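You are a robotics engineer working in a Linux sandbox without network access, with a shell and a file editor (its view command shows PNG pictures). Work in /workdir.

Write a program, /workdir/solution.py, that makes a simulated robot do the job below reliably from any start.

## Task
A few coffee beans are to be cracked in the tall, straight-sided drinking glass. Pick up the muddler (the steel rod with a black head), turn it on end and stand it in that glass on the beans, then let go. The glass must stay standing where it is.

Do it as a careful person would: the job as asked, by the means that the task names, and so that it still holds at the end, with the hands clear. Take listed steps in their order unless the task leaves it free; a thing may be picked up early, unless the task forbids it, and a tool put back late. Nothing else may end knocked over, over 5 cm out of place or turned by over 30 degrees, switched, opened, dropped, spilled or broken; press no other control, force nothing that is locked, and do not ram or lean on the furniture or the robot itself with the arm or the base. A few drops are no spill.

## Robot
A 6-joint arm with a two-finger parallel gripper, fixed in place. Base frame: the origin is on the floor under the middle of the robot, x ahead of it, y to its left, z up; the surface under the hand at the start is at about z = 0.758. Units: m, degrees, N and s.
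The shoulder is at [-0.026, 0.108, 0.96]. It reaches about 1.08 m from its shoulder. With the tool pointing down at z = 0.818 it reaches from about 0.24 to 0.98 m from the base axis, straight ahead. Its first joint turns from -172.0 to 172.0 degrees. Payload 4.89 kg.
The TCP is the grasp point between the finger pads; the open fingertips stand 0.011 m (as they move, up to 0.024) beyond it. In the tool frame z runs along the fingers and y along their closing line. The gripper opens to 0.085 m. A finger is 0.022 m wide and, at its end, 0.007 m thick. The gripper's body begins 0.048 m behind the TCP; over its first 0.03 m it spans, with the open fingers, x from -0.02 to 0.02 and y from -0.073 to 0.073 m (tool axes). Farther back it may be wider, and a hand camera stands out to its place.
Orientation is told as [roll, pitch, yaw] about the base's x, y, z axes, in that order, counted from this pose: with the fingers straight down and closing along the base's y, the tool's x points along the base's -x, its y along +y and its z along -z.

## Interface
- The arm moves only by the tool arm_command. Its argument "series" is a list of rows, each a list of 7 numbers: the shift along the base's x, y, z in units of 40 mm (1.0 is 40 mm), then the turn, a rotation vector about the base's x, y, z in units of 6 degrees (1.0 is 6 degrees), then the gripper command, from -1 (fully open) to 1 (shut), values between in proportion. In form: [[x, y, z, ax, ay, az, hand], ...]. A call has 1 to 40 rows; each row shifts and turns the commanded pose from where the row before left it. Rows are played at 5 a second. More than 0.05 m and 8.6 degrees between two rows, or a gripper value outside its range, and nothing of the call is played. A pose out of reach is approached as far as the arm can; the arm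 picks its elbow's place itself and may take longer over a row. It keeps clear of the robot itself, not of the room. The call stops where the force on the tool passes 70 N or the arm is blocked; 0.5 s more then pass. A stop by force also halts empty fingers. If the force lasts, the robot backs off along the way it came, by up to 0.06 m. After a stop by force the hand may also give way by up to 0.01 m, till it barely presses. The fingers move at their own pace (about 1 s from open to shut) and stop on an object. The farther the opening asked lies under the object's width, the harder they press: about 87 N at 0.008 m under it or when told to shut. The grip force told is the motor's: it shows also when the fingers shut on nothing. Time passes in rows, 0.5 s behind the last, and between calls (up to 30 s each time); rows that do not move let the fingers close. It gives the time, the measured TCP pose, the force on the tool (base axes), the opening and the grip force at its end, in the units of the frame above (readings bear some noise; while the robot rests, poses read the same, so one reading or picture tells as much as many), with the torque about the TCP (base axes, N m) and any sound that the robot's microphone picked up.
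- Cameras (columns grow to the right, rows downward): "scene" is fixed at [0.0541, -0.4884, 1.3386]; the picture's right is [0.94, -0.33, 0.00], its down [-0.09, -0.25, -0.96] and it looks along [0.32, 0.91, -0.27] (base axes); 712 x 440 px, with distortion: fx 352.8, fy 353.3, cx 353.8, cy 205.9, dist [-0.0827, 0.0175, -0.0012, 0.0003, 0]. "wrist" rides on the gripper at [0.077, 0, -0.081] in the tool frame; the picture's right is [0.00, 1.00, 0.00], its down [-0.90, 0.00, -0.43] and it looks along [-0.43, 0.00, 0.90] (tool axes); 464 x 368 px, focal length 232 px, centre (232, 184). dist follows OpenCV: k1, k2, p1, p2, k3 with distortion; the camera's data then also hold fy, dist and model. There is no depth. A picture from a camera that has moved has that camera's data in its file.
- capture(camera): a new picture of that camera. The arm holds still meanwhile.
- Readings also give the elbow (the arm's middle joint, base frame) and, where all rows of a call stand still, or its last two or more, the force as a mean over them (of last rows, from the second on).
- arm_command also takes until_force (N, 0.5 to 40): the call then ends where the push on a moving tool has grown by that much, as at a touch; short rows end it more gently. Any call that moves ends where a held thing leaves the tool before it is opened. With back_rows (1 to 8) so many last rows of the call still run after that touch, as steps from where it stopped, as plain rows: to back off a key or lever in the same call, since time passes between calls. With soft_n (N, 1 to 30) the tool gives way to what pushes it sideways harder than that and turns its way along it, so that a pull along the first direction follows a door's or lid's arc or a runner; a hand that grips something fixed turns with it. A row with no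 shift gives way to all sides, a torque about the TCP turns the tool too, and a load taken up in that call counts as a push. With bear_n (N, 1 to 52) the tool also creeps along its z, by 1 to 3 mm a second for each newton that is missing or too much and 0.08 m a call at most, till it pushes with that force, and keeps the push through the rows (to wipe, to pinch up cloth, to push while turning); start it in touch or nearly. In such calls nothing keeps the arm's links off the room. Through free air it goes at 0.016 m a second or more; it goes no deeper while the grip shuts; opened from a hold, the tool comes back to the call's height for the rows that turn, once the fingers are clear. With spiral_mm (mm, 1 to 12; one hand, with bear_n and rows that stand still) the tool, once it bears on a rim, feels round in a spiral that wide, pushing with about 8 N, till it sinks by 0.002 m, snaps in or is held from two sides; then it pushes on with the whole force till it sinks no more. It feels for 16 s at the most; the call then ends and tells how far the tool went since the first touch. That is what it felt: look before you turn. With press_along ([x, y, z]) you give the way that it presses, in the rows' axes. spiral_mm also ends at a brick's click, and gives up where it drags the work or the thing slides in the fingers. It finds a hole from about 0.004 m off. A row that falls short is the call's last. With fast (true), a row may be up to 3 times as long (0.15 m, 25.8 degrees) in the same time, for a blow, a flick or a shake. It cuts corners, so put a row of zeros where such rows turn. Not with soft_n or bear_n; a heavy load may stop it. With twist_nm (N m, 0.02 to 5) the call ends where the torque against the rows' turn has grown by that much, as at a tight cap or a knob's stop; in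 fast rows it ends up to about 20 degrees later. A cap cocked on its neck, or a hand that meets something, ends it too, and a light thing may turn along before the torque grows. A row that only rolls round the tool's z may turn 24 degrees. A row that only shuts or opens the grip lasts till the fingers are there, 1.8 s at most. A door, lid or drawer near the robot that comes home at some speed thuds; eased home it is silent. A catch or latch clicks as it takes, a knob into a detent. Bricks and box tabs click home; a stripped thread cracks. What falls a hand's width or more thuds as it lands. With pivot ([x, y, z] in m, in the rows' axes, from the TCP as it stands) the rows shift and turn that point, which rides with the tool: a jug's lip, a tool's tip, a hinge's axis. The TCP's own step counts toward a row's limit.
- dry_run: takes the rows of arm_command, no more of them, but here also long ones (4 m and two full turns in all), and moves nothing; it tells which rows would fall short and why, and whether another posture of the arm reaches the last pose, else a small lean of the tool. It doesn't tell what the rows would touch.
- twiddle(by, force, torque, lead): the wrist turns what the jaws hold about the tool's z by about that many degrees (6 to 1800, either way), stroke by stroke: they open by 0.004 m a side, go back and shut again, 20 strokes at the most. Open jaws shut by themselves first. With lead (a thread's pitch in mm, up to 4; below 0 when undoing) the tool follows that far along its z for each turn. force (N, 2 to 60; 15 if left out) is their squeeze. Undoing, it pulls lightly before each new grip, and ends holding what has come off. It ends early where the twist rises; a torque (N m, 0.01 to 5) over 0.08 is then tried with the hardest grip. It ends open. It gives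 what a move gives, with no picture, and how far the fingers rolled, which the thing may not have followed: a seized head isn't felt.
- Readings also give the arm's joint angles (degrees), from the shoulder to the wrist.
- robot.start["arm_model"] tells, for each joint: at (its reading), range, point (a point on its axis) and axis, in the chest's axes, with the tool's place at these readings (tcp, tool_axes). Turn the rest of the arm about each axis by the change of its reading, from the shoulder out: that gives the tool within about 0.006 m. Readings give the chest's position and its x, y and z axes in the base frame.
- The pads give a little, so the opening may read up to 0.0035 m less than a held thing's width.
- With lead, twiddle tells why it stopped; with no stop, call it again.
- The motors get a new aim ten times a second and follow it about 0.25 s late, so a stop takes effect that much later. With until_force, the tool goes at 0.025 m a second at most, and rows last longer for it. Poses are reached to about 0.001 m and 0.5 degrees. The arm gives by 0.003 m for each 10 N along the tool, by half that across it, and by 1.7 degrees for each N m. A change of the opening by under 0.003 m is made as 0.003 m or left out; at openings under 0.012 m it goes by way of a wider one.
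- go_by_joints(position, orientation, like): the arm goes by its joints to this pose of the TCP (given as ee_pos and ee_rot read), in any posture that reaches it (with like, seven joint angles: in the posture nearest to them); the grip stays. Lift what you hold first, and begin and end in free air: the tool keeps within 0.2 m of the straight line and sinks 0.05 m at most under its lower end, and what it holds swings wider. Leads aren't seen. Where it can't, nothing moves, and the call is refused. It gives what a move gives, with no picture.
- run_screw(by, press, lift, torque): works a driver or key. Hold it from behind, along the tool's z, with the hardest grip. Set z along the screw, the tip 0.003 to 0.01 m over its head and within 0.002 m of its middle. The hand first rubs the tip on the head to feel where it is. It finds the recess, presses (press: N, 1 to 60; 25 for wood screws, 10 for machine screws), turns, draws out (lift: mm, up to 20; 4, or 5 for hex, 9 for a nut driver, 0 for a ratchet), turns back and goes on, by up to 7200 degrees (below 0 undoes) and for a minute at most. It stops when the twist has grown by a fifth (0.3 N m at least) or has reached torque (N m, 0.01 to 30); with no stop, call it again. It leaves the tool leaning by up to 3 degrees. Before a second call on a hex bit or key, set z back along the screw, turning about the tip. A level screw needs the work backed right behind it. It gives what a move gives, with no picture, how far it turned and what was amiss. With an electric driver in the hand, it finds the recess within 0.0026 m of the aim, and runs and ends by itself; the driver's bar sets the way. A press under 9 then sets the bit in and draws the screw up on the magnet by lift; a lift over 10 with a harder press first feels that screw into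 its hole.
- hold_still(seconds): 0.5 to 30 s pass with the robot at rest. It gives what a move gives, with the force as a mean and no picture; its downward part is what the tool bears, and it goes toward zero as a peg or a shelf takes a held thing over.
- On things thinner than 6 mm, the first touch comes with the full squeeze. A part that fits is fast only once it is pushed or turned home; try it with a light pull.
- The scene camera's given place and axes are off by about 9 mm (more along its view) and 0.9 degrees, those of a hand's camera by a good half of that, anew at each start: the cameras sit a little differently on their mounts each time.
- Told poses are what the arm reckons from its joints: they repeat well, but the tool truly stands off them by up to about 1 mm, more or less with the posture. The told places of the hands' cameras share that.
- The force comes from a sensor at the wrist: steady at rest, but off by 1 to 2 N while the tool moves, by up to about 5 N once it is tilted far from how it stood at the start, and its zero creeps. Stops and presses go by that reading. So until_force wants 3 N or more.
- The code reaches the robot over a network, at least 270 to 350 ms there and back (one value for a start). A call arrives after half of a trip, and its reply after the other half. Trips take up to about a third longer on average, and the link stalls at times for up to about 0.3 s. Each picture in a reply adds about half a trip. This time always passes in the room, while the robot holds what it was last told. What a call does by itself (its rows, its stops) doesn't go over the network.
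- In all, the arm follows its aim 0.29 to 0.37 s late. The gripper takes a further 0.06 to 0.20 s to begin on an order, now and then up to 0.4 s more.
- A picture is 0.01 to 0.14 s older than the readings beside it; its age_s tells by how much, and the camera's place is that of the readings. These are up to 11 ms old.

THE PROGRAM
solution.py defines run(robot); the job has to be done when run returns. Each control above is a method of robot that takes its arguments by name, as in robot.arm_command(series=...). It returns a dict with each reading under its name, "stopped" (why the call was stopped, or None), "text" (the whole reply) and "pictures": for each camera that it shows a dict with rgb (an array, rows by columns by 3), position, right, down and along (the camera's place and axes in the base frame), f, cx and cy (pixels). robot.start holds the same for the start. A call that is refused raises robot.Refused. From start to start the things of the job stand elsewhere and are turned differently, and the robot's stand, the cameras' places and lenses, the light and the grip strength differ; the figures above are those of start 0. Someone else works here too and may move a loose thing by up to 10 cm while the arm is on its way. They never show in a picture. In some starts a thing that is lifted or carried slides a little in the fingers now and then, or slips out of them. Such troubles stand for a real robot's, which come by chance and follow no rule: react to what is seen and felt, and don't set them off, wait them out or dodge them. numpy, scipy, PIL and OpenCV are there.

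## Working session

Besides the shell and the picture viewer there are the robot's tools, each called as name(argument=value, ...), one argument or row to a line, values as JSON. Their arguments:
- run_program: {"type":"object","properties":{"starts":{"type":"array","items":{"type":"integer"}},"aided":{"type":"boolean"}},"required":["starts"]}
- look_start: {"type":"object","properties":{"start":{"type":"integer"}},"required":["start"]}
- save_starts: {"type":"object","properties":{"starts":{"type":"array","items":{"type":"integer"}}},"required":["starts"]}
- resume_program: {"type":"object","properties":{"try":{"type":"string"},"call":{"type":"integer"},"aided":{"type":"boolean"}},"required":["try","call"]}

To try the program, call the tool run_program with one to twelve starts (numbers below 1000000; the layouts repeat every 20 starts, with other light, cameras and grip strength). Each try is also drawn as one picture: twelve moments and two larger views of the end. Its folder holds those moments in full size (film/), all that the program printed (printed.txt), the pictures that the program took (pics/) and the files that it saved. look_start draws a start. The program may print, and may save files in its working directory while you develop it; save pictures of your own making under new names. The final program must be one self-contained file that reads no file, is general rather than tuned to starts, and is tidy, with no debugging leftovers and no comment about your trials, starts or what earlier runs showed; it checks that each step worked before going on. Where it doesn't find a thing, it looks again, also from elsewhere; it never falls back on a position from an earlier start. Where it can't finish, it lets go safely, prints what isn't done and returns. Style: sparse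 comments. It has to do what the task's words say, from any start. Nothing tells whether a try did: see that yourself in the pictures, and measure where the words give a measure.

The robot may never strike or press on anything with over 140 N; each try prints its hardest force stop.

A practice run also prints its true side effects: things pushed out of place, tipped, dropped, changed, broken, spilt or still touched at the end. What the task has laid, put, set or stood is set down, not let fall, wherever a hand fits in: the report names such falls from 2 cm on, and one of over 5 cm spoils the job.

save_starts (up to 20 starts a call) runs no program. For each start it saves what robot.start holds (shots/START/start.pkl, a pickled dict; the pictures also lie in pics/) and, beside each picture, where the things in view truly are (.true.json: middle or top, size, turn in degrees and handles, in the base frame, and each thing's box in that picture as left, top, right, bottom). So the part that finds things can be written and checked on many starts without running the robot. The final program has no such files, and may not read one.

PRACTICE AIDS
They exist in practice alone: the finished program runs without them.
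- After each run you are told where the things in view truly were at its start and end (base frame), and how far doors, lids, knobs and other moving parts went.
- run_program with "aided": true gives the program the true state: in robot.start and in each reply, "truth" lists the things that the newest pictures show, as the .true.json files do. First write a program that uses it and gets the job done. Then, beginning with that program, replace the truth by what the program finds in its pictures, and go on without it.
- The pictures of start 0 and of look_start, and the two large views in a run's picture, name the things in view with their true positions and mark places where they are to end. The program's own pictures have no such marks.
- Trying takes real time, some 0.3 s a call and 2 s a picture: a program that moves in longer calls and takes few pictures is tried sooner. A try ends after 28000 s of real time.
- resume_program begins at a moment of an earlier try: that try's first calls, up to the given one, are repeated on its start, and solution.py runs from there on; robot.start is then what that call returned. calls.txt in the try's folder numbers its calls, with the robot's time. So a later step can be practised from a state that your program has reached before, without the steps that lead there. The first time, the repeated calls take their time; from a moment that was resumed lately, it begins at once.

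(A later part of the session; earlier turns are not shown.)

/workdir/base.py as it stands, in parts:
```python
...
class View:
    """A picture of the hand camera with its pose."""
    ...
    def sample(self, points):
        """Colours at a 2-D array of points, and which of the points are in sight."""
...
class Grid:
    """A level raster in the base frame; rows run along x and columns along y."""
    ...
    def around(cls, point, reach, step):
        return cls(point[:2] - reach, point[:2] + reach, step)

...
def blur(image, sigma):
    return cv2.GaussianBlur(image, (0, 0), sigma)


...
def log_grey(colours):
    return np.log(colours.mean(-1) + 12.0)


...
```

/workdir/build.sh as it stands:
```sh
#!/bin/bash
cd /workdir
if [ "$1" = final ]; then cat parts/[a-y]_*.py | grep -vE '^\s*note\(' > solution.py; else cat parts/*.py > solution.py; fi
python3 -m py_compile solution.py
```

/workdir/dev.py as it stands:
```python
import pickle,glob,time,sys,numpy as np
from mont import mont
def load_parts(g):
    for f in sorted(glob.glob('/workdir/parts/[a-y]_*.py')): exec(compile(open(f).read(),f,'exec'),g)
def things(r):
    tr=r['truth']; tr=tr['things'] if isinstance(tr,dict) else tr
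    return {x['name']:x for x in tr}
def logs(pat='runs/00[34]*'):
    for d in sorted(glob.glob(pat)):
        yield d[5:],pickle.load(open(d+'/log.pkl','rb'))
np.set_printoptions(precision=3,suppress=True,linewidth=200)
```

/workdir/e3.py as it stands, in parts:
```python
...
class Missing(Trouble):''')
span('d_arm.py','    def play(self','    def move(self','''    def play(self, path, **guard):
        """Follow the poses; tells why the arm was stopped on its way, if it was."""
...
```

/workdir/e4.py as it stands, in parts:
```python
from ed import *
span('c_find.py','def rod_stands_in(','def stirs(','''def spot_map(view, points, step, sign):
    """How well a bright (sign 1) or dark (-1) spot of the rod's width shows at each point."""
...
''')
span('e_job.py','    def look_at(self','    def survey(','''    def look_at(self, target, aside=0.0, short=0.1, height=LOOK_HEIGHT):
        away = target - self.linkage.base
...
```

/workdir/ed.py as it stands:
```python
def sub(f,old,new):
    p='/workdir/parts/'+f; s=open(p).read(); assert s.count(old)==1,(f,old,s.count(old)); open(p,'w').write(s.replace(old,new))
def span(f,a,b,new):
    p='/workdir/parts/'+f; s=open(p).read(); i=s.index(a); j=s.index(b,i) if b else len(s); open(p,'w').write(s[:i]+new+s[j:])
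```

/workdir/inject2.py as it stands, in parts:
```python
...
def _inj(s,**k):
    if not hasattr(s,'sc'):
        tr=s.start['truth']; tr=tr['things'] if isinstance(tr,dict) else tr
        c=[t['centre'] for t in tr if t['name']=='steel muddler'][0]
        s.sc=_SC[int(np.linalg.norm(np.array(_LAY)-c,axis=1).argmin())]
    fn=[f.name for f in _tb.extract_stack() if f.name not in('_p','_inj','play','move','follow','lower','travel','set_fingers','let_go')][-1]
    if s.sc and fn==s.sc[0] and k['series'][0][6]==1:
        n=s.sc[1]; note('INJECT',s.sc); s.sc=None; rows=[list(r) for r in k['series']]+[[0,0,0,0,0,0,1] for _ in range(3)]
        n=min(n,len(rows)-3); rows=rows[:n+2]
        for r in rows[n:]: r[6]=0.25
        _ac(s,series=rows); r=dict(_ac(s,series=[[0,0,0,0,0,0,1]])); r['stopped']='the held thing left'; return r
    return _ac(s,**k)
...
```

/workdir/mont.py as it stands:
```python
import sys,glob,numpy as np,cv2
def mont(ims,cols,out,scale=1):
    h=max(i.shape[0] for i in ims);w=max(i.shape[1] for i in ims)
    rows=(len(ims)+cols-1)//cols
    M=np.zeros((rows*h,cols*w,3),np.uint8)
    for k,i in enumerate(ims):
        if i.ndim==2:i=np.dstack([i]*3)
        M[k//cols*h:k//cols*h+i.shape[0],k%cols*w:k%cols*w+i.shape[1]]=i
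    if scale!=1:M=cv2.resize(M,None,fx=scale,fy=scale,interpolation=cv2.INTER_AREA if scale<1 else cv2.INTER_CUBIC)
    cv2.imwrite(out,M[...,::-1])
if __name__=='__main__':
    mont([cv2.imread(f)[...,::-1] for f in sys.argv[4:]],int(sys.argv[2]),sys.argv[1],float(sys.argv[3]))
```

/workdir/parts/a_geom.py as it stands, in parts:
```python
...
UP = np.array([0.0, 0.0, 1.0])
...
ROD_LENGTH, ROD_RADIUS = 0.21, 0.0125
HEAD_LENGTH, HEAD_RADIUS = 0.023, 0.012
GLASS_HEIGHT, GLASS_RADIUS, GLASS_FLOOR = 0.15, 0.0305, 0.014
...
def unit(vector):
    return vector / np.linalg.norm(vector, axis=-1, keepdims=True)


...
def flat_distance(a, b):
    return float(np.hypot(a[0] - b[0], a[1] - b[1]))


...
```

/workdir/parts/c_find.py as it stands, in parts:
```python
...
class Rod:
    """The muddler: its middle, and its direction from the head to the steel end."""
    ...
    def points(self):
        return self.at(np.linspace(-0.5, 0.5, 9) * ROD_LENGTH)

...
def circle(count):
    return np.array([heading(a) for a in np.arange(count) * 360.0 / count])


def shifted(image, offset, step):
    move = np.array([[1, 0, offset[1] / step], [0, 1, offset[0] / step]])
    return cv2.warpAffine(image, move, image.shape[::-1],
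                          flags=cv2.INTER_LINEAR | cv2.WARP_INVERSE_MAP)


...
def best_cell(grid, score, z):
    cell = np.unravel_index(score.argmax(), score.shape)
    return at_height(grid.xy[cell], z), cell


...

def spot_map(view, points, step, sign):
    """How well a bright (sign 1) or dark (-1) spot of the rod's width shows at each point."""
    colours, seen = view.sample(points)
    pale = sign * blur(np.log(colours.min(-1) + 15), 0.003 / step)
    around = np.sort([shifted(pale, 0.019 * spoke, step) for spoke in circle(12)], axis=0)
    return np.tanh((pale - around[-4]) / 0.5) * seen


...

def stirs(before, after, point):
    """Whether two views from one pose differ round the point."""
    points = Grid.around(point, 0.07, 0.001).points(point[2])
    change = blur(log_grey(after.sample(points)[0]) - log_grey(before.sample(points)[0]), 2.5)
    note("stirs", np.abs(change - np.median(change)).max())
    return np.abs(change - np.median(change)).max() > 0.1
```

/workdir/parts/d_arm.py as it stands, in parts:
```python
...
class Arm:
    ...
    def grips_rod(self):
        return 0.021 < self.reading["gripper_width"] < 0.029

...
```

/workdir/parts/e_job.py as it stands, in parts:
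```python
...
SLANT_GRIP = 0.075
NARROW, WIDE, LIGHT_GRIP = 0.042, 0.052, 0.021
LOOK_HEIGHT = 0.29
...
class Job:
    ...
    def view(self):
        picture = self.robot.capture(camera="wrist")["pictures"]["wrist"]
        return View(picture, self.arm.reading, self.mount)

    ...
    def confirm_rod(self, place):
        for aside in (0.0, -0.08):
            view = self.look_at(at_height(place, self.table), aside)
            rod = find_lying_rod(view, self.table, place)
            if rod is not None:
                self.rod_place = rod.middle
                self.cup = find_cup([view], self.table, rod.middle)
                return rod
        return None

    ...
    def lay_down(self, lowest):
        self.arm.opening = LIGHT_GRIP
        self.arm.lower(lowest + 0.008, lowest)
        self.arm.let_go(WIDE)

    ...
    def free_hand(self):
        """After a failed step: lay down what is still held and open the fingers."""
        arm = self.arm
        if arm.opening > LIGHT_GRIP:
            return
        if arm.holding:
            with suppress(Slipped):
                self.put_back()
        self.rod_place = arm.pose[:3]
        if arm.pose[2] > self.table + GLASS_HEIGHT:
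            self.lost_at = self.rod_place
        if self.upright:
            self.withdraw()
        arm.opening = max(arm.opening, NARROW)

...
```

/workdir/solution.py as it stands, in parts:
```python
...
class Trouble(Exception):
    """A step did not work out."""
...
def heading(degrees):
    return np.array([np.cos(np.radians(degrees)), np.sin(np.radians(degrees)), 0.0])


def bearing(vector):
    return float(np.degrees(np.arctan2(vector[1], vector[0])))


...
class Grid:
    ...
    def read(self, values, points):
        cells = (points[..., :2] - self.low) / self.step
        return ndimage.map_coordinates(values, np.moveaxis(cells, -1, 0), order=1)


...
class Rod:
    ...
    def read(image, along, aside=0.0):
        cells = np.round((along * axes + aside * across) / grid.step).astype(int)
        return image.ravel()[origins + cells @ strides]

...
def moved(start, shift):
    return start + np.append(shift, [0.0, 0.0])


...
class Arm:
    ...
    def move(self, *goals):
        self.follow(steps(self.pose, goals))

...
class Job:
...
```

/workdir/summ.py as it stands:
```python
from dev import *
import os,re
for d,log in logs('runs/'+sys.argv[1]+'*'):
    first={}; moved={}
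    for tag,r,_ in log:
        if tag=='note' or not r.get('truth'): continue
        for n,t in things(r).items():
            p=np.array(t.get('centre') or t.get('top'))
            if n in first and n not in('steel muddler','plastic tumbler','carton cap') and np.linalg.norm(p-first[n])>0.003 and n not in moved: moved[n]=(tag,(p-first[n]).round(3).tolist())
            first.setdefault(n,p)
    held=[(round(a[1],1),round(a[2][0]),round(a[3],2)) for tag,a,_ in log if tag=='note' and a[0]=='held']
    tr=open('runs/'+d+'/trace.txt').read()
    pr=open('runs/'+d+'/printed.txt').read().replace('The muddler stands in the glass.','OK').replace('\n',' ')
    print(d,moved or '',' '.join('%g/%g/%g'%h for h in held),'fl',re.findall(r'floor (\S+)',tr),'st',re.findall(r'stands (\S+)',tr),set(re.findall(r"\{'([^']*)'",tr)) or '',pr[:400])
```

```bash
cd /workdir && python3 summ.py 013 | sed 's/Trying again.*//' | cut -c1-260; grep -H '^standing' runs/013*/trace.txt | sed 's/runs.013_//; s/.trace.txt//'
```

```text
013_start406  0.8/-2/0.67 0.9/4/0.65 0.7/4/0.62 fl ['0.004'] st ['0.1704', '0.2104', '0.8338']  
013_start408 {'serving glass': ('look_down_on', [0.0, -0.003, 0.0]), 'tall glass': ('look_down_on', [0.0, -0.003, 0.0])} 0.1/-2/0.75 -0.2/0/0.84 0.3/-3/0.75 fl ['0.0067'] st ['0.1124', '0.04', '0.8967'] {'heard'} 
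013_start409   fl [] st ['0.3713', '0.383'] {'heard'} 
013_start410  -1.1/-4/0.8 -1.4/-2/0.77 fl [] st ['0.3815', '0.3576', '0.9959'] {'heard'} 
013_start413  0.5/-3/0.77 0.4/-1/0.69 0.1/-1/0.65 fl ['0.0042'] st ['0.078', '0.0337', '0.9738']  
013_start414  0.9/-8/0.74 0.6/-9/0.66 0.5/-7/0.71 fl ['0.0093'] st ['0.1539', '0.0643', '0.8659']  
013_start416  0.6/-3/0.62 0.5/-2/0.51 0.5/-2/0.49 fl ['0.005'] st ['0.0481', '0.0621', '0.784'] {'heard'} 
013_start417  -0.7/2/0.6 -1.1/3/0.56 -0.5/0/0.57 fl ['0.0039'] st ['0.1361', '0.134', '0.6976'] {'heard'} 
013_start418  -1.9/3/0.86 -3.4/11/0.8 -2.2/4/0.77 fl ['0.0002'] st ['0.574', '0.956'] {'heard'} 
013_start426  0.3/-3/0.85 -0.4/2/0.71 0.6/-4/0.78 fl ['0.0076'] st ['0.2377', '0.2675', '0.9006']  
start406:standing [ 0.8305 -0.0615  0.7665] 0.2646 [ 0.4152 -0.6454  0.5858  0.255   0.4709  0.0052]
start406:standing [0.4742 0.2867 0.7665] 0.7654 [0.7729 0.9722 0.8016 0.831  0.7548 0.5084]
start408:standing [0.6455 0.4775 0.757 ] 0.4316 [ 0.9355  0.      0.7343  0.1962  0.8743 -0.    ]
start408:standing [0.4224 0.3064 0.757 ] 0.2464 [ 0.6144 -0.078   0.311   0.1107  0.6077  0.0719]
start409:standing [1.016  0.1435 0.761 ] 0.3567 [ 0.7044  0.2957  0.6907 -0.      0.5696 -0.345 ]
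start409:standing [0.8018 0.2519 0.761 ] 0.6213 [ 0.8524 -0.0311  0.8366  0.1504  0.8848  0.7627]
start409:standing [0.8008 0.2519 0.761 ] 0.6122 [0.8446 0.0264 0.847  0.1056 0.8803 0.7787]
start409:standing [0.8008 0.2519 0.761 ] 0.6048 [ 0.8382 -0.0662  0.836   0.1028  0.8921  0.7672]
start409:standing [0.8008 0.2519 0.761 ] 0.6153 [ 0.8436 -0.0786  0.8537  0.1219  0.8859  0.786 ]
start409:standing [0.8008 0.2519 0.761 ] 0.5968 [ 0.835  -0.0243  0.8173  0.0801  0.8915  0.7663]
start410:standing [0.801  0.389  0.7679] 0.2766 [ 0.4598  0.5183 -0.022   0.2644  0.012   0.5651]
start413:standing [0.777  0.385  0.7651] 0.2297 [ 0.7129 -0.      0.5154 -0.4545  0.7372 -0.2492]
start413:standing [0.3924 0.2916 0.7651] 0.2754 [ 0.6161 -0.1258  0.7564 -0.1623  0.792  -0.0595]
start414:standing [0.6625 0.3415 0.7587] 0.2787 [-0.1027  0.7832 -0.047   0.4749  0.2832  0.5718]
start414:standing [0.4086 0.2731 0.7587] 0.6597 [0.8058 0.4869 0.7119 0.7265 0.7151 0.5945]
start416:standing [0.8375 0.0635 0.7699] 0.2985 [ 0.3252 -0.6032  0.3903  0.3034  0.3841  0.3912]
start416:standing [0.6784 0.2122 0.7699] 0.7827 [0.8028 0.897  0.7714 0.9314 0.7641 0.4423]
start417:standing [ 0.978  -0.0115  0.7593] 0.3777 [ 0.4398  0.3836  0.6161 -0.4117  0.6193  0.1578]
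start417:standing [0.4892 0.2368 0.7593] 0.7687 [0.8419 0.953  0.784  0.7824 0.781  0.6555]
start418:standing [0.7115 0.4035 0.7516] 0.3574 [ 0.1041  0.367   0.8245  0.5162  0.8022 -0.9938]
start426:standing [ 0.827  -0.0645  0.7688] 0.3201 [ 0.2995 -0.7895  0.4482  0.4395  0.4142  0.2239]
start426:standing [0.4697 0.2897 0.7688] 0.8693 [0.9226 0.9634 0.907  0.8435 0.8952 0.6088]
```

```bash
cd /workdir && cat > t7.py <<'EOF'
from dev import *
def note(*a): pass
load_parts(globals())
def triples(pat):
    for d,log in logs(pat):
        mount,table=[a[1:3] for t,a,_ in log if t=='note' and a[0]=='table'][0]
        vs=[];foot=None
        for t,a,last in log:
            if t in('look_down_on','<listcomp>'): vs.append((View(a['pictures']['wrist'],last,mount),a))
            if t=='note' and a[0]=='rim': foot=a[1]
            if t=='note' and a[0] in('stands','standing'):
                yield d,a,[v for v,_ in vs[-3:]],table,foot,(things(vs[-1][1]).get('steel muddler') if vs[-1][1].get('truth') else None)
if __name__=='__main__':
  ims=[]
  for d,a,vs,table,foot,tr in triples('runs/013*'):
    if a[0]=='stands' and a[1]>0.37 or a[0]=='standing' and a[2]>0.62:
        c=foot if a[0]=='stands' else a[1]
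        g=Grid.around(c,0.07,0.001)
        im=np.hstack([v.sample(g.points(table+(0.225 if a[0]=='stands' else 0.208)))[0] for v in vs]).astype(np.uint8)
        cv2.putText(im,d[-3:]+' '+a[0]+' %.2f'%(a[1] if a[0]=='stands' else a[2]),(2,12),0,0.45,(255,255,0)); ims.append(im)
        if a[0]=='standing': print(d,a[1],tr)
  mont(ims,3,'v/caps.png')
EOF
python3 t7.py;  sed -n '/INJECT/,$p' runs/013_start413/trace.txt | grep -vE '^cap look_down|^glass|^cup' | cut -c1-130 | sed -n '12,36p'
```

```text
013_start406 [0.474 0.287 0.766] {'name': 'steel muddler', 'centre': [0.473, 0.286, 0.873], 'size': [0.026, 0.025, 0.21], 'yaw': 144.0, 'tilt': 0, 'foot_top_z': [0.768, 0.978]}
013_start409 [0.802 0.252 0.761] {'name': 'steel muddler', 'centre': [0.88, 0.298, 0.775], 'size': [0.026, 0.025, 0.21], 'yaw': 120.0, 'tilt': 90, 'foot_top_z': [0.76, 0.791]}
013_start414 [0.409 0.273 0.759] {'name': 'steel muddler', 'centre': [0.411, 0.273, 0.863], 'size': [0.026, 0.025, 0.21], 'yaw': -61.0, 'tilt': 0, 'foot_top_z': [0.758, 0.968]}
013_start416 [0.678 0.212 0.77 ] {'name': 'steel muddler', 'centre': [0.678, 0.213, 0.875], 'size': [0.026, 0.025, 0.21], 'yaw': -152.0, 'tilt': 0, 'foot_top_z': [0.77, 0.98]}
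013_start417 [0.489 0.237 0.759] {'name': 'steel muddler', 'centre': [0.49, 0.237, 0.864], 'size': [0.026, 0.025, 0.21], 'yaw': -47.0, 'tilt': 0, 'foot_top_z': [0.759, 0.969]}
013_start426 [0.47  0.29  0.769] {'name': 'steel muddler', 'centre': [0.469, 0.291, 0.873], 'size': [0.026, 0.025, 0.21], 'yaw': 158.0, 'tilt': 0, 'foot_top_z': [0.768, 0.978]}
  move 4 135.9 [0.3411, 0.2563, 1.0539] [-0.1, -12.1, 42.1] [0.0, -0.1, -0.1] 0.0853 0.1  
cap confirm_rod ([0.359, 0.38, 0.777], -160.0, 90) ([0.656, 0.242, 0.778], -73.0, None)
rod 0.9753 [0.3605 0.3775 0.7776]
spot [0.429  0.2396 0.7776] 113.0 [0.1026 0.0337 0.1273]
grip [(0.15258963212132803, -0.01, -8.0, 0.0), (0.1377582953352296, -0.01, 8.0, 0.0), (0.127589632121328, -0.035, -8.0, 0.0)]
  move 18 142.1 [0.3788, 0.3266, 0.9061] [0.0, -7.8, 108.8] [1.0, -0.1, 0.0] 0.042 0.3  
cap look_closely ([0.359, 0.38, 0.777], -160.0, 90) ([0.656, 0.242, 0.778], -73.0, None)
rod 0.967 [0.3598 0.3766 0.7776]
carry 0.07 [0. 0. 0. 0. 0.]
  move 8 145.5 [0.362, 0.3732, 0.8411] [0.1, -7.7, 109.6] [0.7, 0.8, 0.0] 0.042 0.1  
  move 23 149.7 [0.3623, 0.3727, 0.7874] [0.0, -7.7, 109.6] [0.4, 0.3, 1.3] 0.042 0.1 stopped in row 17: the force on the tool cha
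touch -0.0002
  move 1 150.8 [0.3625, 0.3706, 0.7901] [0.0, -8.2, 110.1] [0.4, 0.7, -0.3] 0.042 0.0  
  move 1 152.7 [0.3625, 0.3707, 0.7901] [0.0, -8.2, 110.1] [0.2, 1.0, -0.4] 0.0209 19.6  
  move 1 154.2 [0.3625, 0.3707, 0.7901] [0.0, -8.2, 110.1] [0.5, 0.8, -0.5] 0.0424 0.1  
  move 9 157.0 [0.3614, 0.3708, 1.0352] [0.0, -8.2, 110.1] [0.1, 0.7, -0.6] 0.0424 0.1  
  move 16 161.2 [0.5613, 0.2027, 1.0554] [0.0, -20.4, 22.3] [0.1, -0.6, -0.5] 0.0424 0.0  
cap confirm_glass ([0.363, 0.381, 0.777], -160.0, 90) ([0.656, 0.242, 0.778], -73.0, None)
  move 10 164.7 [0.2967, 0.3015, 1.0553] [-0.1, -14.9, 51.8] [0.0, 0.1, -0.4] 0.0424 0.0  
cap confirm_rod ([0.363, 0.381, 0.777], -160.0, 90) ([0.656, 0.242, 0.778], -73.0, None)
rod 0.9725 [0.3651 0.3783 0.7776]
spot [0.429  0.2396 0.7776] 113.0 [0.1026 0.0337 0.127 ]
grip [(0.1524567990878903, -0.01, -8.0, 0.0), (0.13768986619679197, -0.01, 8.0, 0.0), (0.12745679908789032, -0.035, -8.0, 0.0)]
  move 16 170.4 [0.3824, 0.3258, 0.907] [0.0, -8.0, 108.9] [0.2, 0.0, 0.0] 0.0424 0.1  
cap look_closely ([0.363, 0.381, 0.777], -160.0, 90) ([0.656, 0.242, 0.778], -73.0, None)
```

View /workdir/v/caps.png

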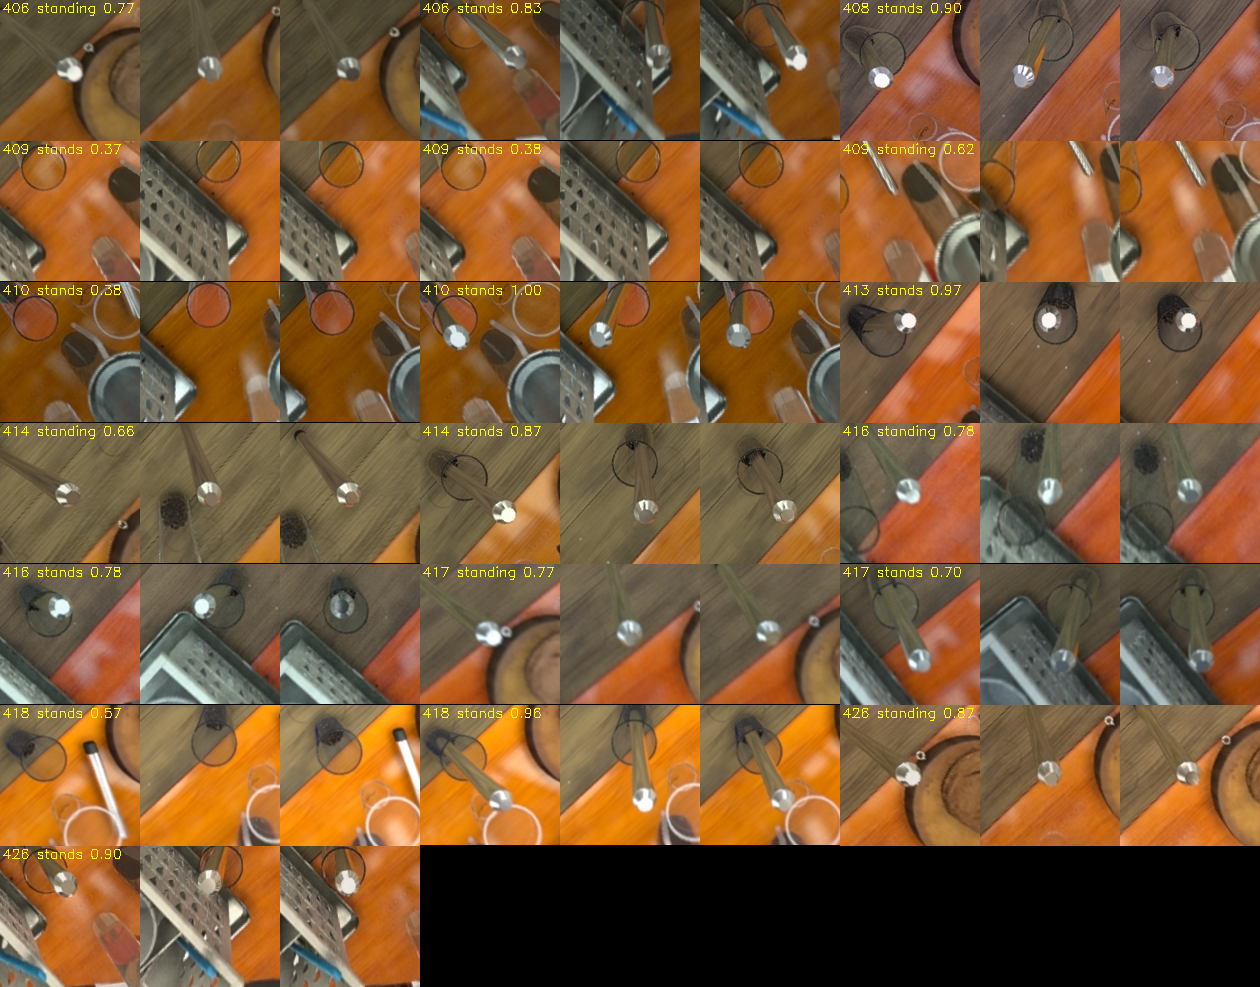

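```bash
cd /workdir && grep -h -A2 '^touch' runs/0{08,09,10,11,12,13}*/trace.txt | grep 'move 1' | awk '$14>5{print $13}' | sort | uniq -c | tr '\n' ';'; echo; grep -A3 '^touch' runs/013_start413/trace.txt | cut -c1-120;  cat > t8.py <<'EOF'
from t7 import *
T=list(triples('runs/013*'))
def m0(view,pts,step): return spot_map(view,pts,step,1)
def m1(view,pts,step):
    c,seen=view.sample(pts); pale=blur(np.log(c[...,1:].mean(-1)+15),0.003/step)
    ar=np.sort([shifted(pale,0.018*s,step) for s in circle(12)],axis=0)
    return np.tanh((pale-ar[-4])/0.4)*seen
def mk(f,k):
  def m(view,pts,step):
    c,seen=view.sample(pts); pale=blur(np.log(f(c)+20),0.001/step)
    return np.mean([np.tanh((shifted(pale,0.009*s,step)-shifted(pale,0.0145*s,step))/k) for s in circle(24)],0)*seen
  return m
for m in (m0,m1,mk(lambda c:c.min(-1),0.3),mk(lambda c:c[...,1:].mean(-1),0.25),mk(lambda c:c.min(-1)+30,0.25)):
    P,N=[],[]
    for d,a,vs,table,foot,tr in T:
        c=foot if a[0]=='stands' else a[1]
        g=Grid.around(c,0.075,0.001); over=np.linalg.norm(g.xy-c[:2],axis=-1)<0.048
        caps=np.array([[m(v,g.points(table+z-(0.014 if a[0]!='stands' else 0)),g.step)[over] for z in np.arange(0.212,0.25,0.004)] for v in vs])
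        pos=tr is not None and tr['tilt']<30 and flat_distance(tr['centre'],c)<0.03
        (P if pos else N).append((caps.min(0).max(),caps.mean(0).max()))
    P,N=np.sort(P,0),np.sort(N,0); print('min',P[:4,0],N[-4:,0],'mean',P[:4,1],N[-4:,1])
EOF
python3 t8.py
```

```text
      1 0.0209;      3 0.0211;      1 0.023;     15 0.0231;     19 0.0232;      4 0.0233;      1 0.0234;     11 0.0235;     16 0.0236;     12 0.0237;      5 0.0238;     18 0.0239;     36 0.024;      9 0.0241;      1 0.0242;
touch -0.0006
  move 1 68.5 [0.6657, 0.538, 0.7898] [-0.1, -8.1, 28.2] [0.1, -0.2, -0.2] 0.0424 0.0  
  move 1 70.2 [0.6658, 0.5381, 0.7897] [-0.1, -8.1, 28.2] [0.3, 0.1, 0.0] 0.0237 19.8  
  move 23 75.8 [0.4515, 0.1863, 0.8299] [-0.1, -7.9, 113.0] [0.2, 0.1, -1.2] 0.0237 19.8  
--
touch -0.0002
  move 1 108.4 [0.4013, 0.3093, 0.7871] [0.2, 60.3, 112.6] [-0.5, 0.2, 1.5] 0.0524 0.0  
  move 1 110.2 [0.4012, 0.3093, 0.7869] [0.3, 60.3, 112.6] [-1.2, 0.1, 2.0] 0.0239 19.9  
INJECT ('take_upright', 18)
--
touch -0.0002
  move 1 150.8 [0.3625, 0.3706, 0.7901] [0.0, -8.2, 110.1] [0.4, 0.7, -0.3] 0.042 0.0  
  move 1 152.7 [0.3625, 0.3707, 0.7901] [0.0, -8.2, 110.1] [0.2, 1.0, -0.4] 0.0209 19.6  
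  move 1 154.2 [0.3625, 0.3707, 0.7901] [0.0, -8.2, 110.1] [0.5, 0.8, -0.5] 0.0424 0.1  
--
touch 0.0002
  move 1 179.3 [0.3662, 0.3724, 0.7895] [0.1, -8.1, 110.2] [1.0, -0.2, 0.4] 0.0424 0.1  
  move 1 181.1 [0.3661, 0.3724, 0.7894] [0.1, -8.1, 110.2] [0.5, -0.1, 0.6] 0.0211 19.7  
  move 14 184.8 [0.4327, 0.2304, 0.8304] [-0.1, -8.0, 113.2] [0.0, 0.1, -1.6] 0.0211 20.0  
--
touch 0.0
  move 1 217.3 [0.3889, 0.3027, 0.7866] [0.5, 59.8, 113.0] [-0.9, 0.1, 2.1] 0.0524 0.0  
  move 1 219.2 [0.3887, 0.3028, 0.7865] [0.6, 59.8, 113.0] [-0.7, 0.2, 1.8] 0.0239 20.2  
  move 26 225.4 [0.3887, 0.3033, 1.0116] [0.1, -29.9, 112.9] [1.8, 0.2, -2.3] 0.0239 20.1  
min [0.698 0.784 0.834 0.865] [0.574 0.576 0.586 0.599] mean [0.812 0.872 0.874 0.877] [0.611 0.615 0.658 0.714]
min [0.799 0.829 0.84  0.865] [0.573 0.637 0.642 0.659] mean [0.865 0.866 0.871 0.881] [0.615 0.676 0.683 0.703]
min [0.651 0.655 0.694 0.823] [0.403 0.406 0.412 0.453] mean [0.78  0.785 0.828 0.884] [0.513 0.516 0.519 0.522]
min [0.635 0.663 0.733 0.774] [0.382 0.405 0.419 0.479] mean [0.761 0.78  0.86  0.869] [0.474 0.489 0.496 0.496]
min [0.638 0.64  0.684 0.804] [0.386 0.387 0.413 0.445] mean [0.767 0.773 0.818 0.873] [0.476 0.489 0.489 0.49 ]
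```

```bash
cd /workdir && cat > e5.py <<'EOF'
from ed import *
span('c_find.py','def spot_map(','def stirs(','''def cap_map(views, grid, z):
    """How well the rod's bright end cap shows about each cell in the views, from -1 to 1."""
    edges = []
    for view in views:
        colours, seen = view.sample(grid.points(z))
        pale = blur(np.log(colours.min(-1) + 50), 0.001 / grid.step)
        for spoke in circle(24):
            inner, outer = (shifted(pale, radius * spoke, grid.step) for radius in (0.009, 0.0145))
            edges.append(np.tanh((inner - outer) / 0.25) * seen)
    return np.mean(edges, axis=0)


def find_standing_rod(views, table, near):
    """The rod on its head on the table: its end cap straight above a dark spot."""
    grid = Grid.around(near, 0.22, 0.001)
    cap = cap_map(views, grid, table + ROD_LENGTH - 0.004)
    cap[np.linalg.norm(grid.xy - near[:2], axis=-1) > 0.19] = -1
    foot, cell = best_cell(grid, cap, table)
    contrasts = []
    for view in views:
        front = unit((view.position - foot) * [1, 1, 0])
        side = np.cross(UP, front)
        spots = np.array([[0.012 * front, 0.032 * front, 0.022 * side, -0.022 * side]])
        grey = log_grey(view.sample(foot + HEAD_LENGTH / 2 * UP + spots)[0])[0]
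        contrasts.append(np.median(grey[1:]) - grey[0])
    note("standing", foot, cap[cell], np.array(contrasts))
    if cap[cell] < 0.6 or np.median(contrasts) < 0.2:
        return None
    return Rod(foot + ROD_LENGTH / 2 * UP, UP)


def rod_stands_in(views, foot):
    """Whether the rod's end cap shows at one place over the glass in all the views."""
    grid = Grid.around(foot, 0.075, 0.001)
    over = np.linalg.norm(grid.xy - foot[:2], axis=-1) < 0.048
    tops = foot[2] + GLASS_FLOOR + ROD_LENGTH + np.arange(-0.015, 0.025, 0.003)
    cap = max(cap_map(views, grid, z)[over].max() for z in tops)
    note("stands", cap)
    return cap > 0.58


''')
sub('d_arm.py','0.021 < self','0.016 < self')
sub('e_job.py','NARROW, WIDE, LIGHT_GRIP = 0.042, 0.052, 0.021','NARROW, WIDE = 0.042, 0.052')
sub('e_job.py','self.arm.opening = LIGHT_GRIP','self.arm.opening = self.arm.reading["gripper_width"] - 0.0025')
sub('e_job.py','arm.opening > LIGHT_GRIP','arm.opening >= NARROW')
sub('e_job.py','''            if rod is not None:
                self.rod_place = rod.middle
                self.cup''','''            if rod is not None and flat_distance(rod.middle, self.linkage.base) < 1.0:
                self.rod_place = rod.middle
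                self.cup''')
EOF
python3 e5.py; cat > t9.py <<'EOF'
from t7 import *
import t7
t7.note=lambda *a: print('   ',*a[1:])
for d,a,vs,table,foot,tr in triples('runs/013*'):
    if a[0]=='standing':
        print(d[-3:],tr and (tr['centre'],tr['tilt']),end=''); find_standing_rod(vs,table,a[1])
EOF
python3 t9.py
```

```text
406 ([0.76, 0.432, 0.78], 90)    [0.795 0.107 0.766] 0.37232703 [-0.035 -0.06  -0.027]
406 ([0.473, 0.286, 0.873], 0)    [0.474 0.287 0.766] 0.92208004 [0.986 0.947 0.811]
408 ([0.729, 0.512, 0.77], 90)    [0.742 0.359 0.757] 0.49077177 [ 0.052  0.408 -0.12 ]
408 ([0.327, 0.254, 0.77], 90)    [0.348 0.466 0.757] 0.6807174 [-0.07  -0.121 -0.067]
409 ([0.793, 0.493, 0.775], 90)    [0.931 0.293 0.761] 0.453188 [-0.475 -0.046  0.061]
409 ([0.88, 0.298, 0.775], 90)    [0.659 0.296 0.761] 0.48444742 [-0.024 -0.031 -0.042]
409 ([0.88, 0.298, 0.775], 90)    [0.641 0.325 0.761] 0.48681423 [-0.003  0.079  0.06 ]
409 ([0.88, 0.298, 0.775], 90)    [0.641 0.325 0.761] 0.48227945 [0.005 0.09  0.067]
409 ([0.88, 0.298, 0.775], 90)    [0.658 0.297 0.761] 0.48201454 [-0.006 -0.029 -0.042]
409 ([0.88, 0.298, 0.775], 90)    [0.657 0.296 0.761] 0.484187 [-0.057 -0.047 -0.083]
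410 ([0.749, 0.556, 0.78], 90)    [0.671 0.395 0.768] 0.56023884 [-0.042 -0.003 -0.05 ]
413 ([0.717, 0.566, 0.777], 90)    [0.848 0.478 0.765] 0.50254935 [-0.067 -0.095  0.06 ]
413 ([0.359, 0.38, 0.777], 90)    [0.347 0.464 0.765] 0.43718857 [ 0.629 -0.268  0.553]
414 ([0.776, 0.508, 0.771], 90)    [0.768 0.345 0.759] 0.5441147 [-0.052 -0.015 -0.087]
414 ([0.411, 0.273, 0.863], 0)    [0.41  0.271 0.759] 0.76696837 [0.866 0.896 0.669]
416 ([0.744, 0.584, 0.782], 90)    [0.801 0.097 0.77 ] 0.41162783 [-0.057  0.055 -0.008]
416 ([0.678, 0.213, 0.875], 0)    [0.677 0.211 0.77 ] 0.90443176 [0.906 0.896 0.894]
417 ([0.815, 0.368, 0.772], 90)    [0.918 0.135 0.759] 0.39798012 [ 0.014 -0.13   0.036]
417 ([0.49, 0.237, 0.864], 0)    [0.489 0.236 0.759] 0.9088813 [0.824 0.908 0.873]
418 ([0.781, 0.497, 0.764], 90)    [0.895 0.402 0.752] 0.66819483 [-0.032 -0.089 -0.002]
426 ([0.76, 0.432, 0.78], 90)    [0.79  0.102 0.769] 0.3723295 [ 0.004 -0.046 -0.011]
426 ([0.469, 0.291, 0.873], 0)    [0.469 0.289 0.769] 0.946828 [1.214 1.057 1.018]
```

```bash
cd /workdir && python3 - <<'EOF'
s=open('/workdir/inject.py').read()
lay=[l for l in s.split('\n') if l.startswith('_LAY')][0]
open('/workdir/inject3.py','w').write('\n'+lay+'''
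def _k(s):
    tr=s.robot.start['truth']; tr=tr['things'] if isinstance(tr,dict) else tr
    c=[t['centre'] for t in tr if t['name']=='steel muddler'][0]
    return None if getattr(s,'used',0) else int(np.linalg.norm(np.array(_LAY)-c,axis=1).argmin())
_aim=Job.aim_over_glass
def _aim2(s,g):
    k=_k(s)
    if k in(0,1,2,3,4,5): s.used=1; s.glass=s.glass+0.1*heading(bearing(s.glass)+60*k); note('INJECT glass')
    if k==8: s.used=1; _aim(s,g); note('INJECT fail'); raise Trouble('test')
    return _aim(s,g)
Job.aim_over_glass=_aim2
_cen=Job.centre_in_rim
def _cen2(s,g,h,yaw,height):
    k=_k(s)
    if k in(6,7):
        s.used=1; d=(0.06 if k==6 else 0.03)*heading(yaw+(150 if k==6 else -70)); s.glass=s.glass+d; s.arm.move(moved(s.arm.pose,d)); note('INJECT late')
    return _cen(s,g,h,yaw,height)
Job.centre_in_rim=_cen2
_lr=Job.locate_rod
def _lr2(s):
    r=_lr(s); k=_k(s)
    if k==11: s.used=1; r=Rod(r.middle-0.09*heading(50),r.axis); s.rod_place=r.middle; note('INJECT rod')
    return r
Job.locate_rod=_lr2
''')
EOF
./build.sh && cat inject3.py >> solution.py
```

```text
(no output)
```

run_program(
  starts=[500,501,502,503,504,505,506,507,508,511],
  aided=true,
)

```text
start 500: the program ran to its end; ended at 237 s after 102 calls; force stops 0; side effects: none; picture: runs/014_start500/film.png
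truly, at the start (base frame, m): steel muddler middle [0.783, 0.42, 0.771], turned -74.0 degrees; serving glass top [0.747, -0.039, 0.772], turned -160.0 degrees; drawstring middle [0.512, 0.596, 0.766]
truly, at the end (base frame, m): steel muddler middle [0.733, -0.038, 0.88], turned -171.0 degrees; serving glass top [0.747, -0.039, 0.772], turned -160.0 degrees; tall glass middle [0.747, -0.039, 0.833], turned -160.0 degrees; grey plastic tub middle [0.962, -0.113, 0.819], turned -51.0 degrees; blue-handled spoon middle [1.029, 0.005, 0.846], turned 129.0 degrees; long steel spoon middle [1.036, -0.037, 0.826], turned -51.0 degrees; dish rack middle [1.034, -0.138, 0.831], turned -51.0 degrees; filter lid middle [0.94, 0.315, 0.98], turned -51.0 degrees
truly, parts that move: tare button slides from 0 (shut) to 1 (open) mm: -0 at the start, -0 to -0 on the way, -0 at the end
Trying again: the muddler's head could not be lined up with the glass.
The muddler stands in the glass.

start 501: the program ran to its end; ended at 136 s after 63 calls; force stops 0; side effects: none; picture: runs/014_start501/film.png
truly, at the start (base frame, m): steel muddler middle [0.786, 0.399, 0.768], turned -74.0 degrees; serving glass top [0.579, 0.226, 0.769], turned -127.0 degrees; tall glass middle [0.579, 0.226, 0.83], turned -127.0 degrees; filter lid middle [0.944, 0.295, 0.977], turned -51.0 degrees; clear plastic cup middle [0.825, 0.318, 0.804], turned -31.0 degrees; coffee drip filter middle [0.944, 0.295, 0.92], turned -51.0 degrees; filter plate middle [0.944, 0.295, 0.877], turned -51.0 degrees; measuring jug middle [0.926, 0.289, 0.814], turned -161.0 degrees
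truly, at the end (base frame, m): steel muddler middle [0.589, 0.231, 0.875], turned -151.0 degrees; serving glass top [0.579, 0.226, 0.769], turned -127.0 degrees; tall glass middle [0.579, 0.226, 0.83], turned -127.0 degrees; filter lid middle [0.944, 0.295, 0.977], turned -51.0 degrees; clear plastic cup middle [0.825, 0.318, 0.804], turned -31.0 degrees; coffee drip filter middle [0.944, 0.295, 0.92], turned -51.0 degrees; filter plate middle [0.944, 0.295, 0.877], turned -51.0 degrees
The muddler stands in the glass.

start 502: the program ran to its end; ended at 159 s after 74 calls; force stops 0; side effects: none; picture: runs/014_start502/film.png
truly, at the start (base frame, m): steel muddler middle [0.766, 0.52, 0.782], turned -66.0 degrees; serving glass top [0.747, 0.148, 0.783], turned 148.0 degrees
truly, at the end (base frame, m): steel muddler middle [0.733, 0.143, 0.892], turned -140.0 degrees; serving glass top [0.746, 0.148, 0.783], turned 148.0 degrees; tall glass middle [0.746, 0.148, 0.844], turned 148.0 degrees; filter lid middle [0.937, 0.44, 0.991], turned -43.0 degrees; coffee drip filter middle [0.937, 0.44, 0.934], turned -43.0 degrees; blue-handled spoon middle [1.071, 0.146, 0.857], turned 137.0 degrees; filter plate middle [0.937, 0.44, 0.891], turned -43.0 degrees; grey plastic tub middle [1.022, 0.019, 0.83], turned -43.0 degrees; clear plastic cup middle [0.816, 0.446, 0.818], turned -23.0 degrees; cork stopper middle [1.084, 0.397, 0.995], turned -43.0 degrees; long steel spoon middle [1.084, 0.106, 0.837], turned -43.0 degrees
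The muddler stands in the glass.

start 503: the program ran to its end; ended at 139 s after 62 calls; force stops 0; side effects: none; picture: runs/014_start503/film.png
truly, at the start (base frame, m): steel muddler middle [0.792, 0.5, 0.768], turned -71.0 degrees; serving glass top [0.492, 0.33, 0.769], turned 124.0 degrees; tall glass middle [0.492, 0.33, 0.83], turned 124.0 degrees; drawstring middle [0.512, 0.661, 0.763]; cloth bag middle [0.612, 0.659, 0.786]; round wooden board middle [0.661, 0.632, 0.768], turned -48.0 degrees; tare button middle [0.474, 0.76, 0.772], slid to -0.0 (shut 0.0, open 0.001); clear plastic cup middle [0.834, 0.421, 0.805], turned -28.0 degrees; kitchen scale middle [0.524, 0.837, 0.767], turned -64.0 degrees; milk frother middle [0.376, 0.866, 0.778], turned -26.0 degrees
truly, at the end (base frame, m): steel muddler middle [0.494, 0.341, 0.875], turned -133.0 degrees; serving glass top [0.492, 0.33, 0.769], turned 124.0 degrees; tall glass middle [0.492, 0.33, 0.83], turned 124.0 degrees
truly, parts that move: tare button slides from 0 (shut) to 1 (open) mm: -0 at the start, -0 to -0 on the way, -0 at the end
The muddler stands in the glass.

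start 504: the program ran to its end; ended at 139 s after 64 calls; force stops 0; side effects: none; picture: runs/014_start504/film.png
truly, at the start (base frame, m): steel muddler middle [0.762, 0.475, 0.767], turned -68.0 degrees; serving glass top [0.482, 0.324, 0.769], turned -100.0 degrees; tall glass middle [0.482, 0.324, 0.83], turned -100.0 degrees; drawstring middle [0.472, 0.618, 0.762]; cloth bag middle [0.573, 0.623, 0.785]; round wooden board middle [0.623, 0.599, 0.767], turned -45.0 degrees; tare button middle [0.429, 0.715, 0.771], slid to -0.0 (shut 0.0, open 0.001); clear plastic cup middle [0.809, 0.399, 0.804], turned -25.0 degrees; kitchen scale middle [0.474, 0.795, 0.767], turned -61.0 degrees
truly, at the end (base frame, m): steel muddler middle [0.494, 0.319, 0.874], turned -122.0 degrees; serving glass top [0.483, 0.324, 0.769], turned -100.0 degrees; tall glass middle [0.483, 0.324, 0.83], turned -100.0 degrees
truly, parts that move: tare button slides from 0 (shut) to 1 (open) mm: -0 at the start, -0 to -0 on the way, -0 at the end; wire clasp turns from 0 (shut) to 100 (open) degrees: -0 at the start, -0 to -0 on the way, -0 at the end; swing stopper turns from 0 (shut) to 110 (open) degrees: 0 at the start, 0 to 0 on the way, 0 at the end
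The muddler stands in the glass.

start 505: the program ran to its end; ended at 140 s after 61 calls; force stops 0; side effects: none; picture: runs/014_start505/film.png
truly, at the start (base frame, m): steel muddler middle [0.721, 0.56, 0.766], turned -65.0 degrees; serving glass top [0.741, 0.287, 0.767], turned 128.0 degrees; tall glass middle [0.741, 0.287, 0.828], turned 128.0 degrees
truly, at the end (base frame, m): steel muddler middle [0.749, 0.297, 0.875], turned -156.0 degrees; serving glass top [0.742, 0.287, 0.767], turned 128.0 degrees; filter lid middle [0.893, 0.482, 0.975], turned -42.0 degrees; tall glass middle [0.742, 0.287, 0.828], turned 128.0 degrees; coffee drip filter middle [0.893, 0.482, 0.919], turned -42.0 degrees; filter plate middle [0.893, 0.482, 0.875], turned -42.0 degrees; clear plastic cup middle [0.772, 0.487, 0.803], turned -22.0 degrees; cork stopper middle [1.041, 0.441, 0.979], turned -42.0 degrees; measuring jug middle [0.876, 0.473, 0.812], turned -152.0 degrees; blue-handled spoon middle [1.031, 0.19, 0.841], turned 138.0 degrees; plastic tumbler middle [1.018, 0.589, 1.121], turned -42.0 degrees; syrup cap middle [0.951, 0.602, 0.932], turned -36.0 degrees; plastic tumbler middle [1.096, 0.519, 1.121], turned -42.0 degrees; long steel spoon middle [1.045, 0.15, 0.822], turned -42.0 degrees; corked glass bottle middle [1.041, 0.441, 0.861], turned -42.0 degrees; grey plastic tub middle [0.984, 0.063, 0.814], turned -42.0 degrees
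The muddler stands in the glass.

start 506: the program ran to its end; ended at 236 s after 109 calls; force stops 0; side effects: none; picture: runs/014_start506/film.png
truly, at the start (base frame, m): steel muddler middle [0.76, 0.432, 0.78], turned -69.0 degrees; serving glass top [0.859, 0.104, 0.782], turned 56.0 degrees; tall glass middle [0.859, 0.104, 0.843], turned 56.0 degrees; grey plastic tub middle [0.983, -0.084, 0.828], turned -46.0 degrees
truly, at the end (base frame, m): steel muddler middle [0.846, 0.104, 0.89], turned -151.0 degrees; serving glass top [0.859, 0.104, 0.782], turned 56.0 degrees; tall glass middle [0.859, 0.104, 0.843], turned 56.0 degrees; filter lid middle [0.926, 0.341, 0.989], turned -46.0 degrees; coffee drip filter middle [0.926, 0.341, 0.933], turned -46.0 degrees; cork stopper middle [1.069, 0.289, 0.994], turned -46.0 degrees; blue-handled spoon middle [1.04, 0.039, 0.855], turned 134.0 degrees; filter plate middle [0.926, 0.341, 0.89], turned -46.0 degrees; long steel spoon middle [1.05, -0.002, 0.836], turned -46.0 degrees; grey plastic tub middle [0.983, -0.084, 0.828], turned -46.0 degrees; clear plastic cup middle [0.805, 0.355, 0.817], turned -26.0 degrees; measuring jug middle [0.908, 0.333, 0.826], turned -156.0 degrees; green plastic spoon middle [1.058, 0.061, 0.845], turned 133.0 degrees; plastic tumbler middle [1.131, 0.362, 1.135], turned -46.0 degrees; corked glass bottle middle [1.069, 0.289, 0.875], turned -46.0 degrees; plastic tumbler middle [1.058, 0.438, 1.135], turned -46.0 degrees
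truly, parts that move: tare button slides from 0 (shut) to 1 (open) mm: -0 at the start, -0 to -0 on the way, -0 at the end
Trying again: the muddler's head could not be lined up with the glass.
The muddler stands in the glass.

start 507: the program ran to its end; ended at 145 s after 68 calls; force stops 0; side effects: none; picture: runs/014_start507/film.png
truly, at the start (base frame, m): steel muddler middle [0.772, 0.398, 0.776], turned -73.0 degrees; serving glass top [0.704, 0.229, 0.777], turned -141.0 degrees; drawstring middle [0.497, 0.568, 0.771]; cloth bag middle [0.598, 0.563, 0.794]; tare button middle [0.463, 0.669, 0.78], slid to -0.0 (shut 0.0, open 0.001); round wooden board middle [0.646, 0.535, 0.776], turned -50.0 degrees; tall glass middle [0.704, 0.229, 0.838], turned -141.0 degrees; milk frother middle [0.368, 0.778, 0.786], turned -28.0 degrees; kitchen scale middle [0.515, 0.744, 0.775], turned -66.0 degrees
truly, at the end (base frame, m): steel muddler middle [0.713, 0.222, 0.883], turned -159.0 degrees; serving glass top [0.704, 0.229, 0.777], turned -141.0 degrees; filter lid middle [0.931, 0.297, 0.985], turned -50.0 degrees; tall glass middle [0.704, 0.229, 0.838], turned -141.0 degrees; coffee drip filter middle [0.931, 0.297, 0.929], turned -50.0 degrees; clear plastic cup middle [0.812, 0.318, 0.813], turned -30.0 degrees; filter plate middle [0.931, 0.297, 0.885], turned -50.0 degrees; measuring jug middle [0.913, 0.291, 0.822], turned -160.0 degrees; plastic tumbler middle [1.006, 0.463, 1.131], turned -50.0 degrees; cork stopper middle [1.072, 0.236, 0.989], turned -50.0 degrees; syrup cap middle [1.005, 0.407, 0.942], turned -44.0 degrees; carton cap middle [0.948, 0.498, 0.958], turned -32.0 degrees; carton cap middle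 [0.891, 0.539, 0.942], turned -30.0 degrees; plastic tumbler middle [1.07, 0.386, 1.131], turned -50.0 degrees
truly, parts that move: tare button slides from 0 (shut) to 1 (open) mm: -0 at the start, -0 to -0 on the way, -0 at the end
The muddler stands in the glass.

start 508: the program ran to its end; ended at 196 s after 83 calls; force stops 0; side effects: none; picture: runs/014_start508/film.png
truly, at the start (base frame, m): steel muddler middle [0.729, 0.512, 0.77], turned -63.0 degrees; serving glass top [0.599, 0.303, 0.771], turned 56.0 degrees; tall glass middle [0.599, 0.303, 0.832], turned 56.0 degrees; clear plastic cup middle [0.783, 0.44, 0.807], turned -20.0 degrees
truly, at the end (base frame, m): steel muddler middle [0.587, 0.296, 0.877], turned -124.0 degrees; serving glass top [0.598, 0.303, 0.771], turned 56.0 degrees; tall glass middle [0.598, 0.303, 0.832], turned 56.0 degrees; filter lid middle [0.904, 0.44, 0.979], turned -40.0 degrees; clear plastic cup middle [0.783, 0.44, 0.807], turned -20.0 degrees; coffee drip filter middle [0.904, 0.44, 0.923], turned -40.0 degrees; filter plate middle [0.904, 0.44, 0.879], turned -40.0 degrees
Trying again: test.
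The muddler stands in the glass.

start 511: the program ran to its end; ended at 151 s after 68 calls; force stops 0; side effects: none; picture: runs/014_start511/film.png
truly, at the start (base frame, m): steel muddler middle [0.776, 0.381, 0.765], turned -71.0 degrees; serving glass top [0.673, 0.072, 0.766], turned -169.0 degrees; drawstring middle [0.497, 0.544, 0.76]; tare button middle [0.46, 0.643, 0.769], slid to -0.0 (shut 0.0, open 0.001); cloth bag middle [0.597, 0.541, 0.783]; power button middle [0.419, 0.73, 0.769], slid to -0.0 (shut 0.0, open 0.001); milk frother middle [0.362, 0.75, 0.775], turned -26.0 degrees; frother button middle [0.373, 0.761, 0.788], slid to -0.0 (shut 0.0, open 0.001); kitchen scale middle [0.51, 0.72, 0.764], turned -65.0 degrees; round wooden board middle [0.646, 0.515, 0.765], turned -48.0 degrees; swing stopper middle [0.691, 0.766, 0.962], turned to 0.0 degrees (shut 0.0, open 110.0); phone middle [0.332, 0.836, 0.79], turned 2.0 degrees; sealed cup sleeve middle [0.33, 0.917, 0.934], turned -48.0 degrees; whisk middle [0.454, 0.853, 0.774], turned to 0.1 degrees (shut 0.0, open 360.0)
truly, at the end (base frame, m): steel muddler middle [0.685, 0.069, 0.872], turned -168.0 degrees; serving glass top [0.674, 0.071, 0.766], turned -169.0 degrees; tall glass middle [0.674, 0.071, 0.827], turned -169.0 degrees; filter lid middle [0.939, 0.285, 0.974], turned -48.0 degrees; coffee drip filter middle [0.939, 0.285, 0.918], turned -48.0 degrees; clear plastic cup middle [0.818, 0.303, 0.802], turned -28.0 degrees; filter plate middle [0.939, 0.285, 0.874], turned -48.0 degrees
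truly, parts that move: tare button slides from 0 (shut) to 1 (open) mm: -0 at the start, -0 to -0 on the way, -0 at the end; power button slides from 0 (shut) to 1 (open) mm: -0 at the start, -0 to -0 on the way, -0 at the end; frother button slides from 0 (shut) to 1 (open) mm: -0 at the start, -0 to -0 on the way, -0 at the end; swing stopper turns from 0 (shut) to 110 (open) degrees: 0 at the start, 0 to 0 on the way, 0 at the end; whisk turns from 0 (shut) to 360 (open) degrees: 0.1 at the start, 0.1 to 0.1 on the way, 0.1 at the end
Trying again: the muddler does not show under the hand.
The muddler stands in the glass.
```

```bash
cd /workdir && python3 summ.py 014 | sed 's/Trying again.*//' | cut -c1-260;  python3 audit.py 014 | sed 's/hand-clear plastic cup [12][0-9] grip; //; s/rod-clear plastic cup [23][0-9] lay_on_bare_table; //; s/hand-tall glass 2[0-9] withdraw//'
```

```text
014_start500  -1/4/0.55 -0.5/0/0.86 -0.9/3/0.56 -0.1/-1/0.84 0.1/0/0.6 0.2/-1/0.6 -0.6/2/0.53 fl ['0.0025'] st ['0.9222']  
014_start501  -0.9/2/0.74 -0.6/1/0.64 0/-2/0.72 0.1/-2/0.62 -0.7/1/0.63 fl ['0.0024'] st ['0.9211']  OK 
014_start502  0.3/-1/0.76 0.3/-3/0.75 0.1/-2/0.67 -0.1/-2/0.63 fl ['0.0033'] st ['0.8839']  OK 
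014_start503  0.1/-1/0.75 0.4/-2/0.72 0.2/-1/0.66 -0.4/1/0.54 fl ['0.002'] st ['0.9512']  OK 
014_start504 {'clear plastic cup': ('look_closely', [-0.005, -0.027, 0.0])} -1.1/5/0.61 -0.1/0/0.71 -0.2/1/0.65 -0.2/1/0.66 -0.5/2/0.52 fl ['0.0006'] st ['0.8447']  OK 
014_start505  -1.1/6/0.67 -0.6/3/0.55 -0.4/1/0.72 -1.8/8/0.52 fl ['-0.0047'] st ['0.9323']  OK 
014_start506  0.6/-3/0.76 -0.2/1/0.62 0.9/-4/0.71 -0.7/4/0.55 0.5/-3/0.78 -0.1/1/0.73 0.4/-2/0.83 fl ['0.0058'] st ['0.8751']  
014_start507  -0.2/-4/0.91 0.3/-9/0.77 0.2/-9/0.92 0.1/-8/0.83 -0.1/-8/0.79 fl ['0.0031'] st ['0.9879']  OK 
014_start508  -0.2/1/0.64 -0.2/1/0.7 0.1/1/0.67 0.1/1/0.71 -0.2/2/0.63 fl ['0.0023'] st ['0.8144']  
014_start511  -0.5/0/0.62 -0.7/1/0.6 -0.3/-3/0.6 fl ['0.0087'] st ['0.9042']  
014_start500 (0.07, [0.0, 0.0]) rod-tall glass 33 put_back; 
014_start501 (0.07, [-0.32, 0.0]) 
014_start502 (0.07, [-0.11, -0.04]) 
014_start503 (0.125, [-0.16, -0.28]) rod-measuring jug 24 lay_on_bare_table; 
014_start504 (0.125, [-0.16, -0.28]) rod-measuring jug 30 lay_on_bare_table; 
014_start505 (0.07, [-0.1, -0.06]) 
014_start506 (0.07, [-0.12, -0.02]) rod-tall glass 12 _cen2; 
014_start507 (0.07, [-0.32, -0.06]) rod-tall glass 14 _cen2; hand-tall glass 18 withdraw
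014_start508 (0.07, [-0.21, -0.08]) arm-tall glass 34 grip; rod-tall glass 10 rise; 
014_start511 (0.07, [0.0, 0.0]) 
```

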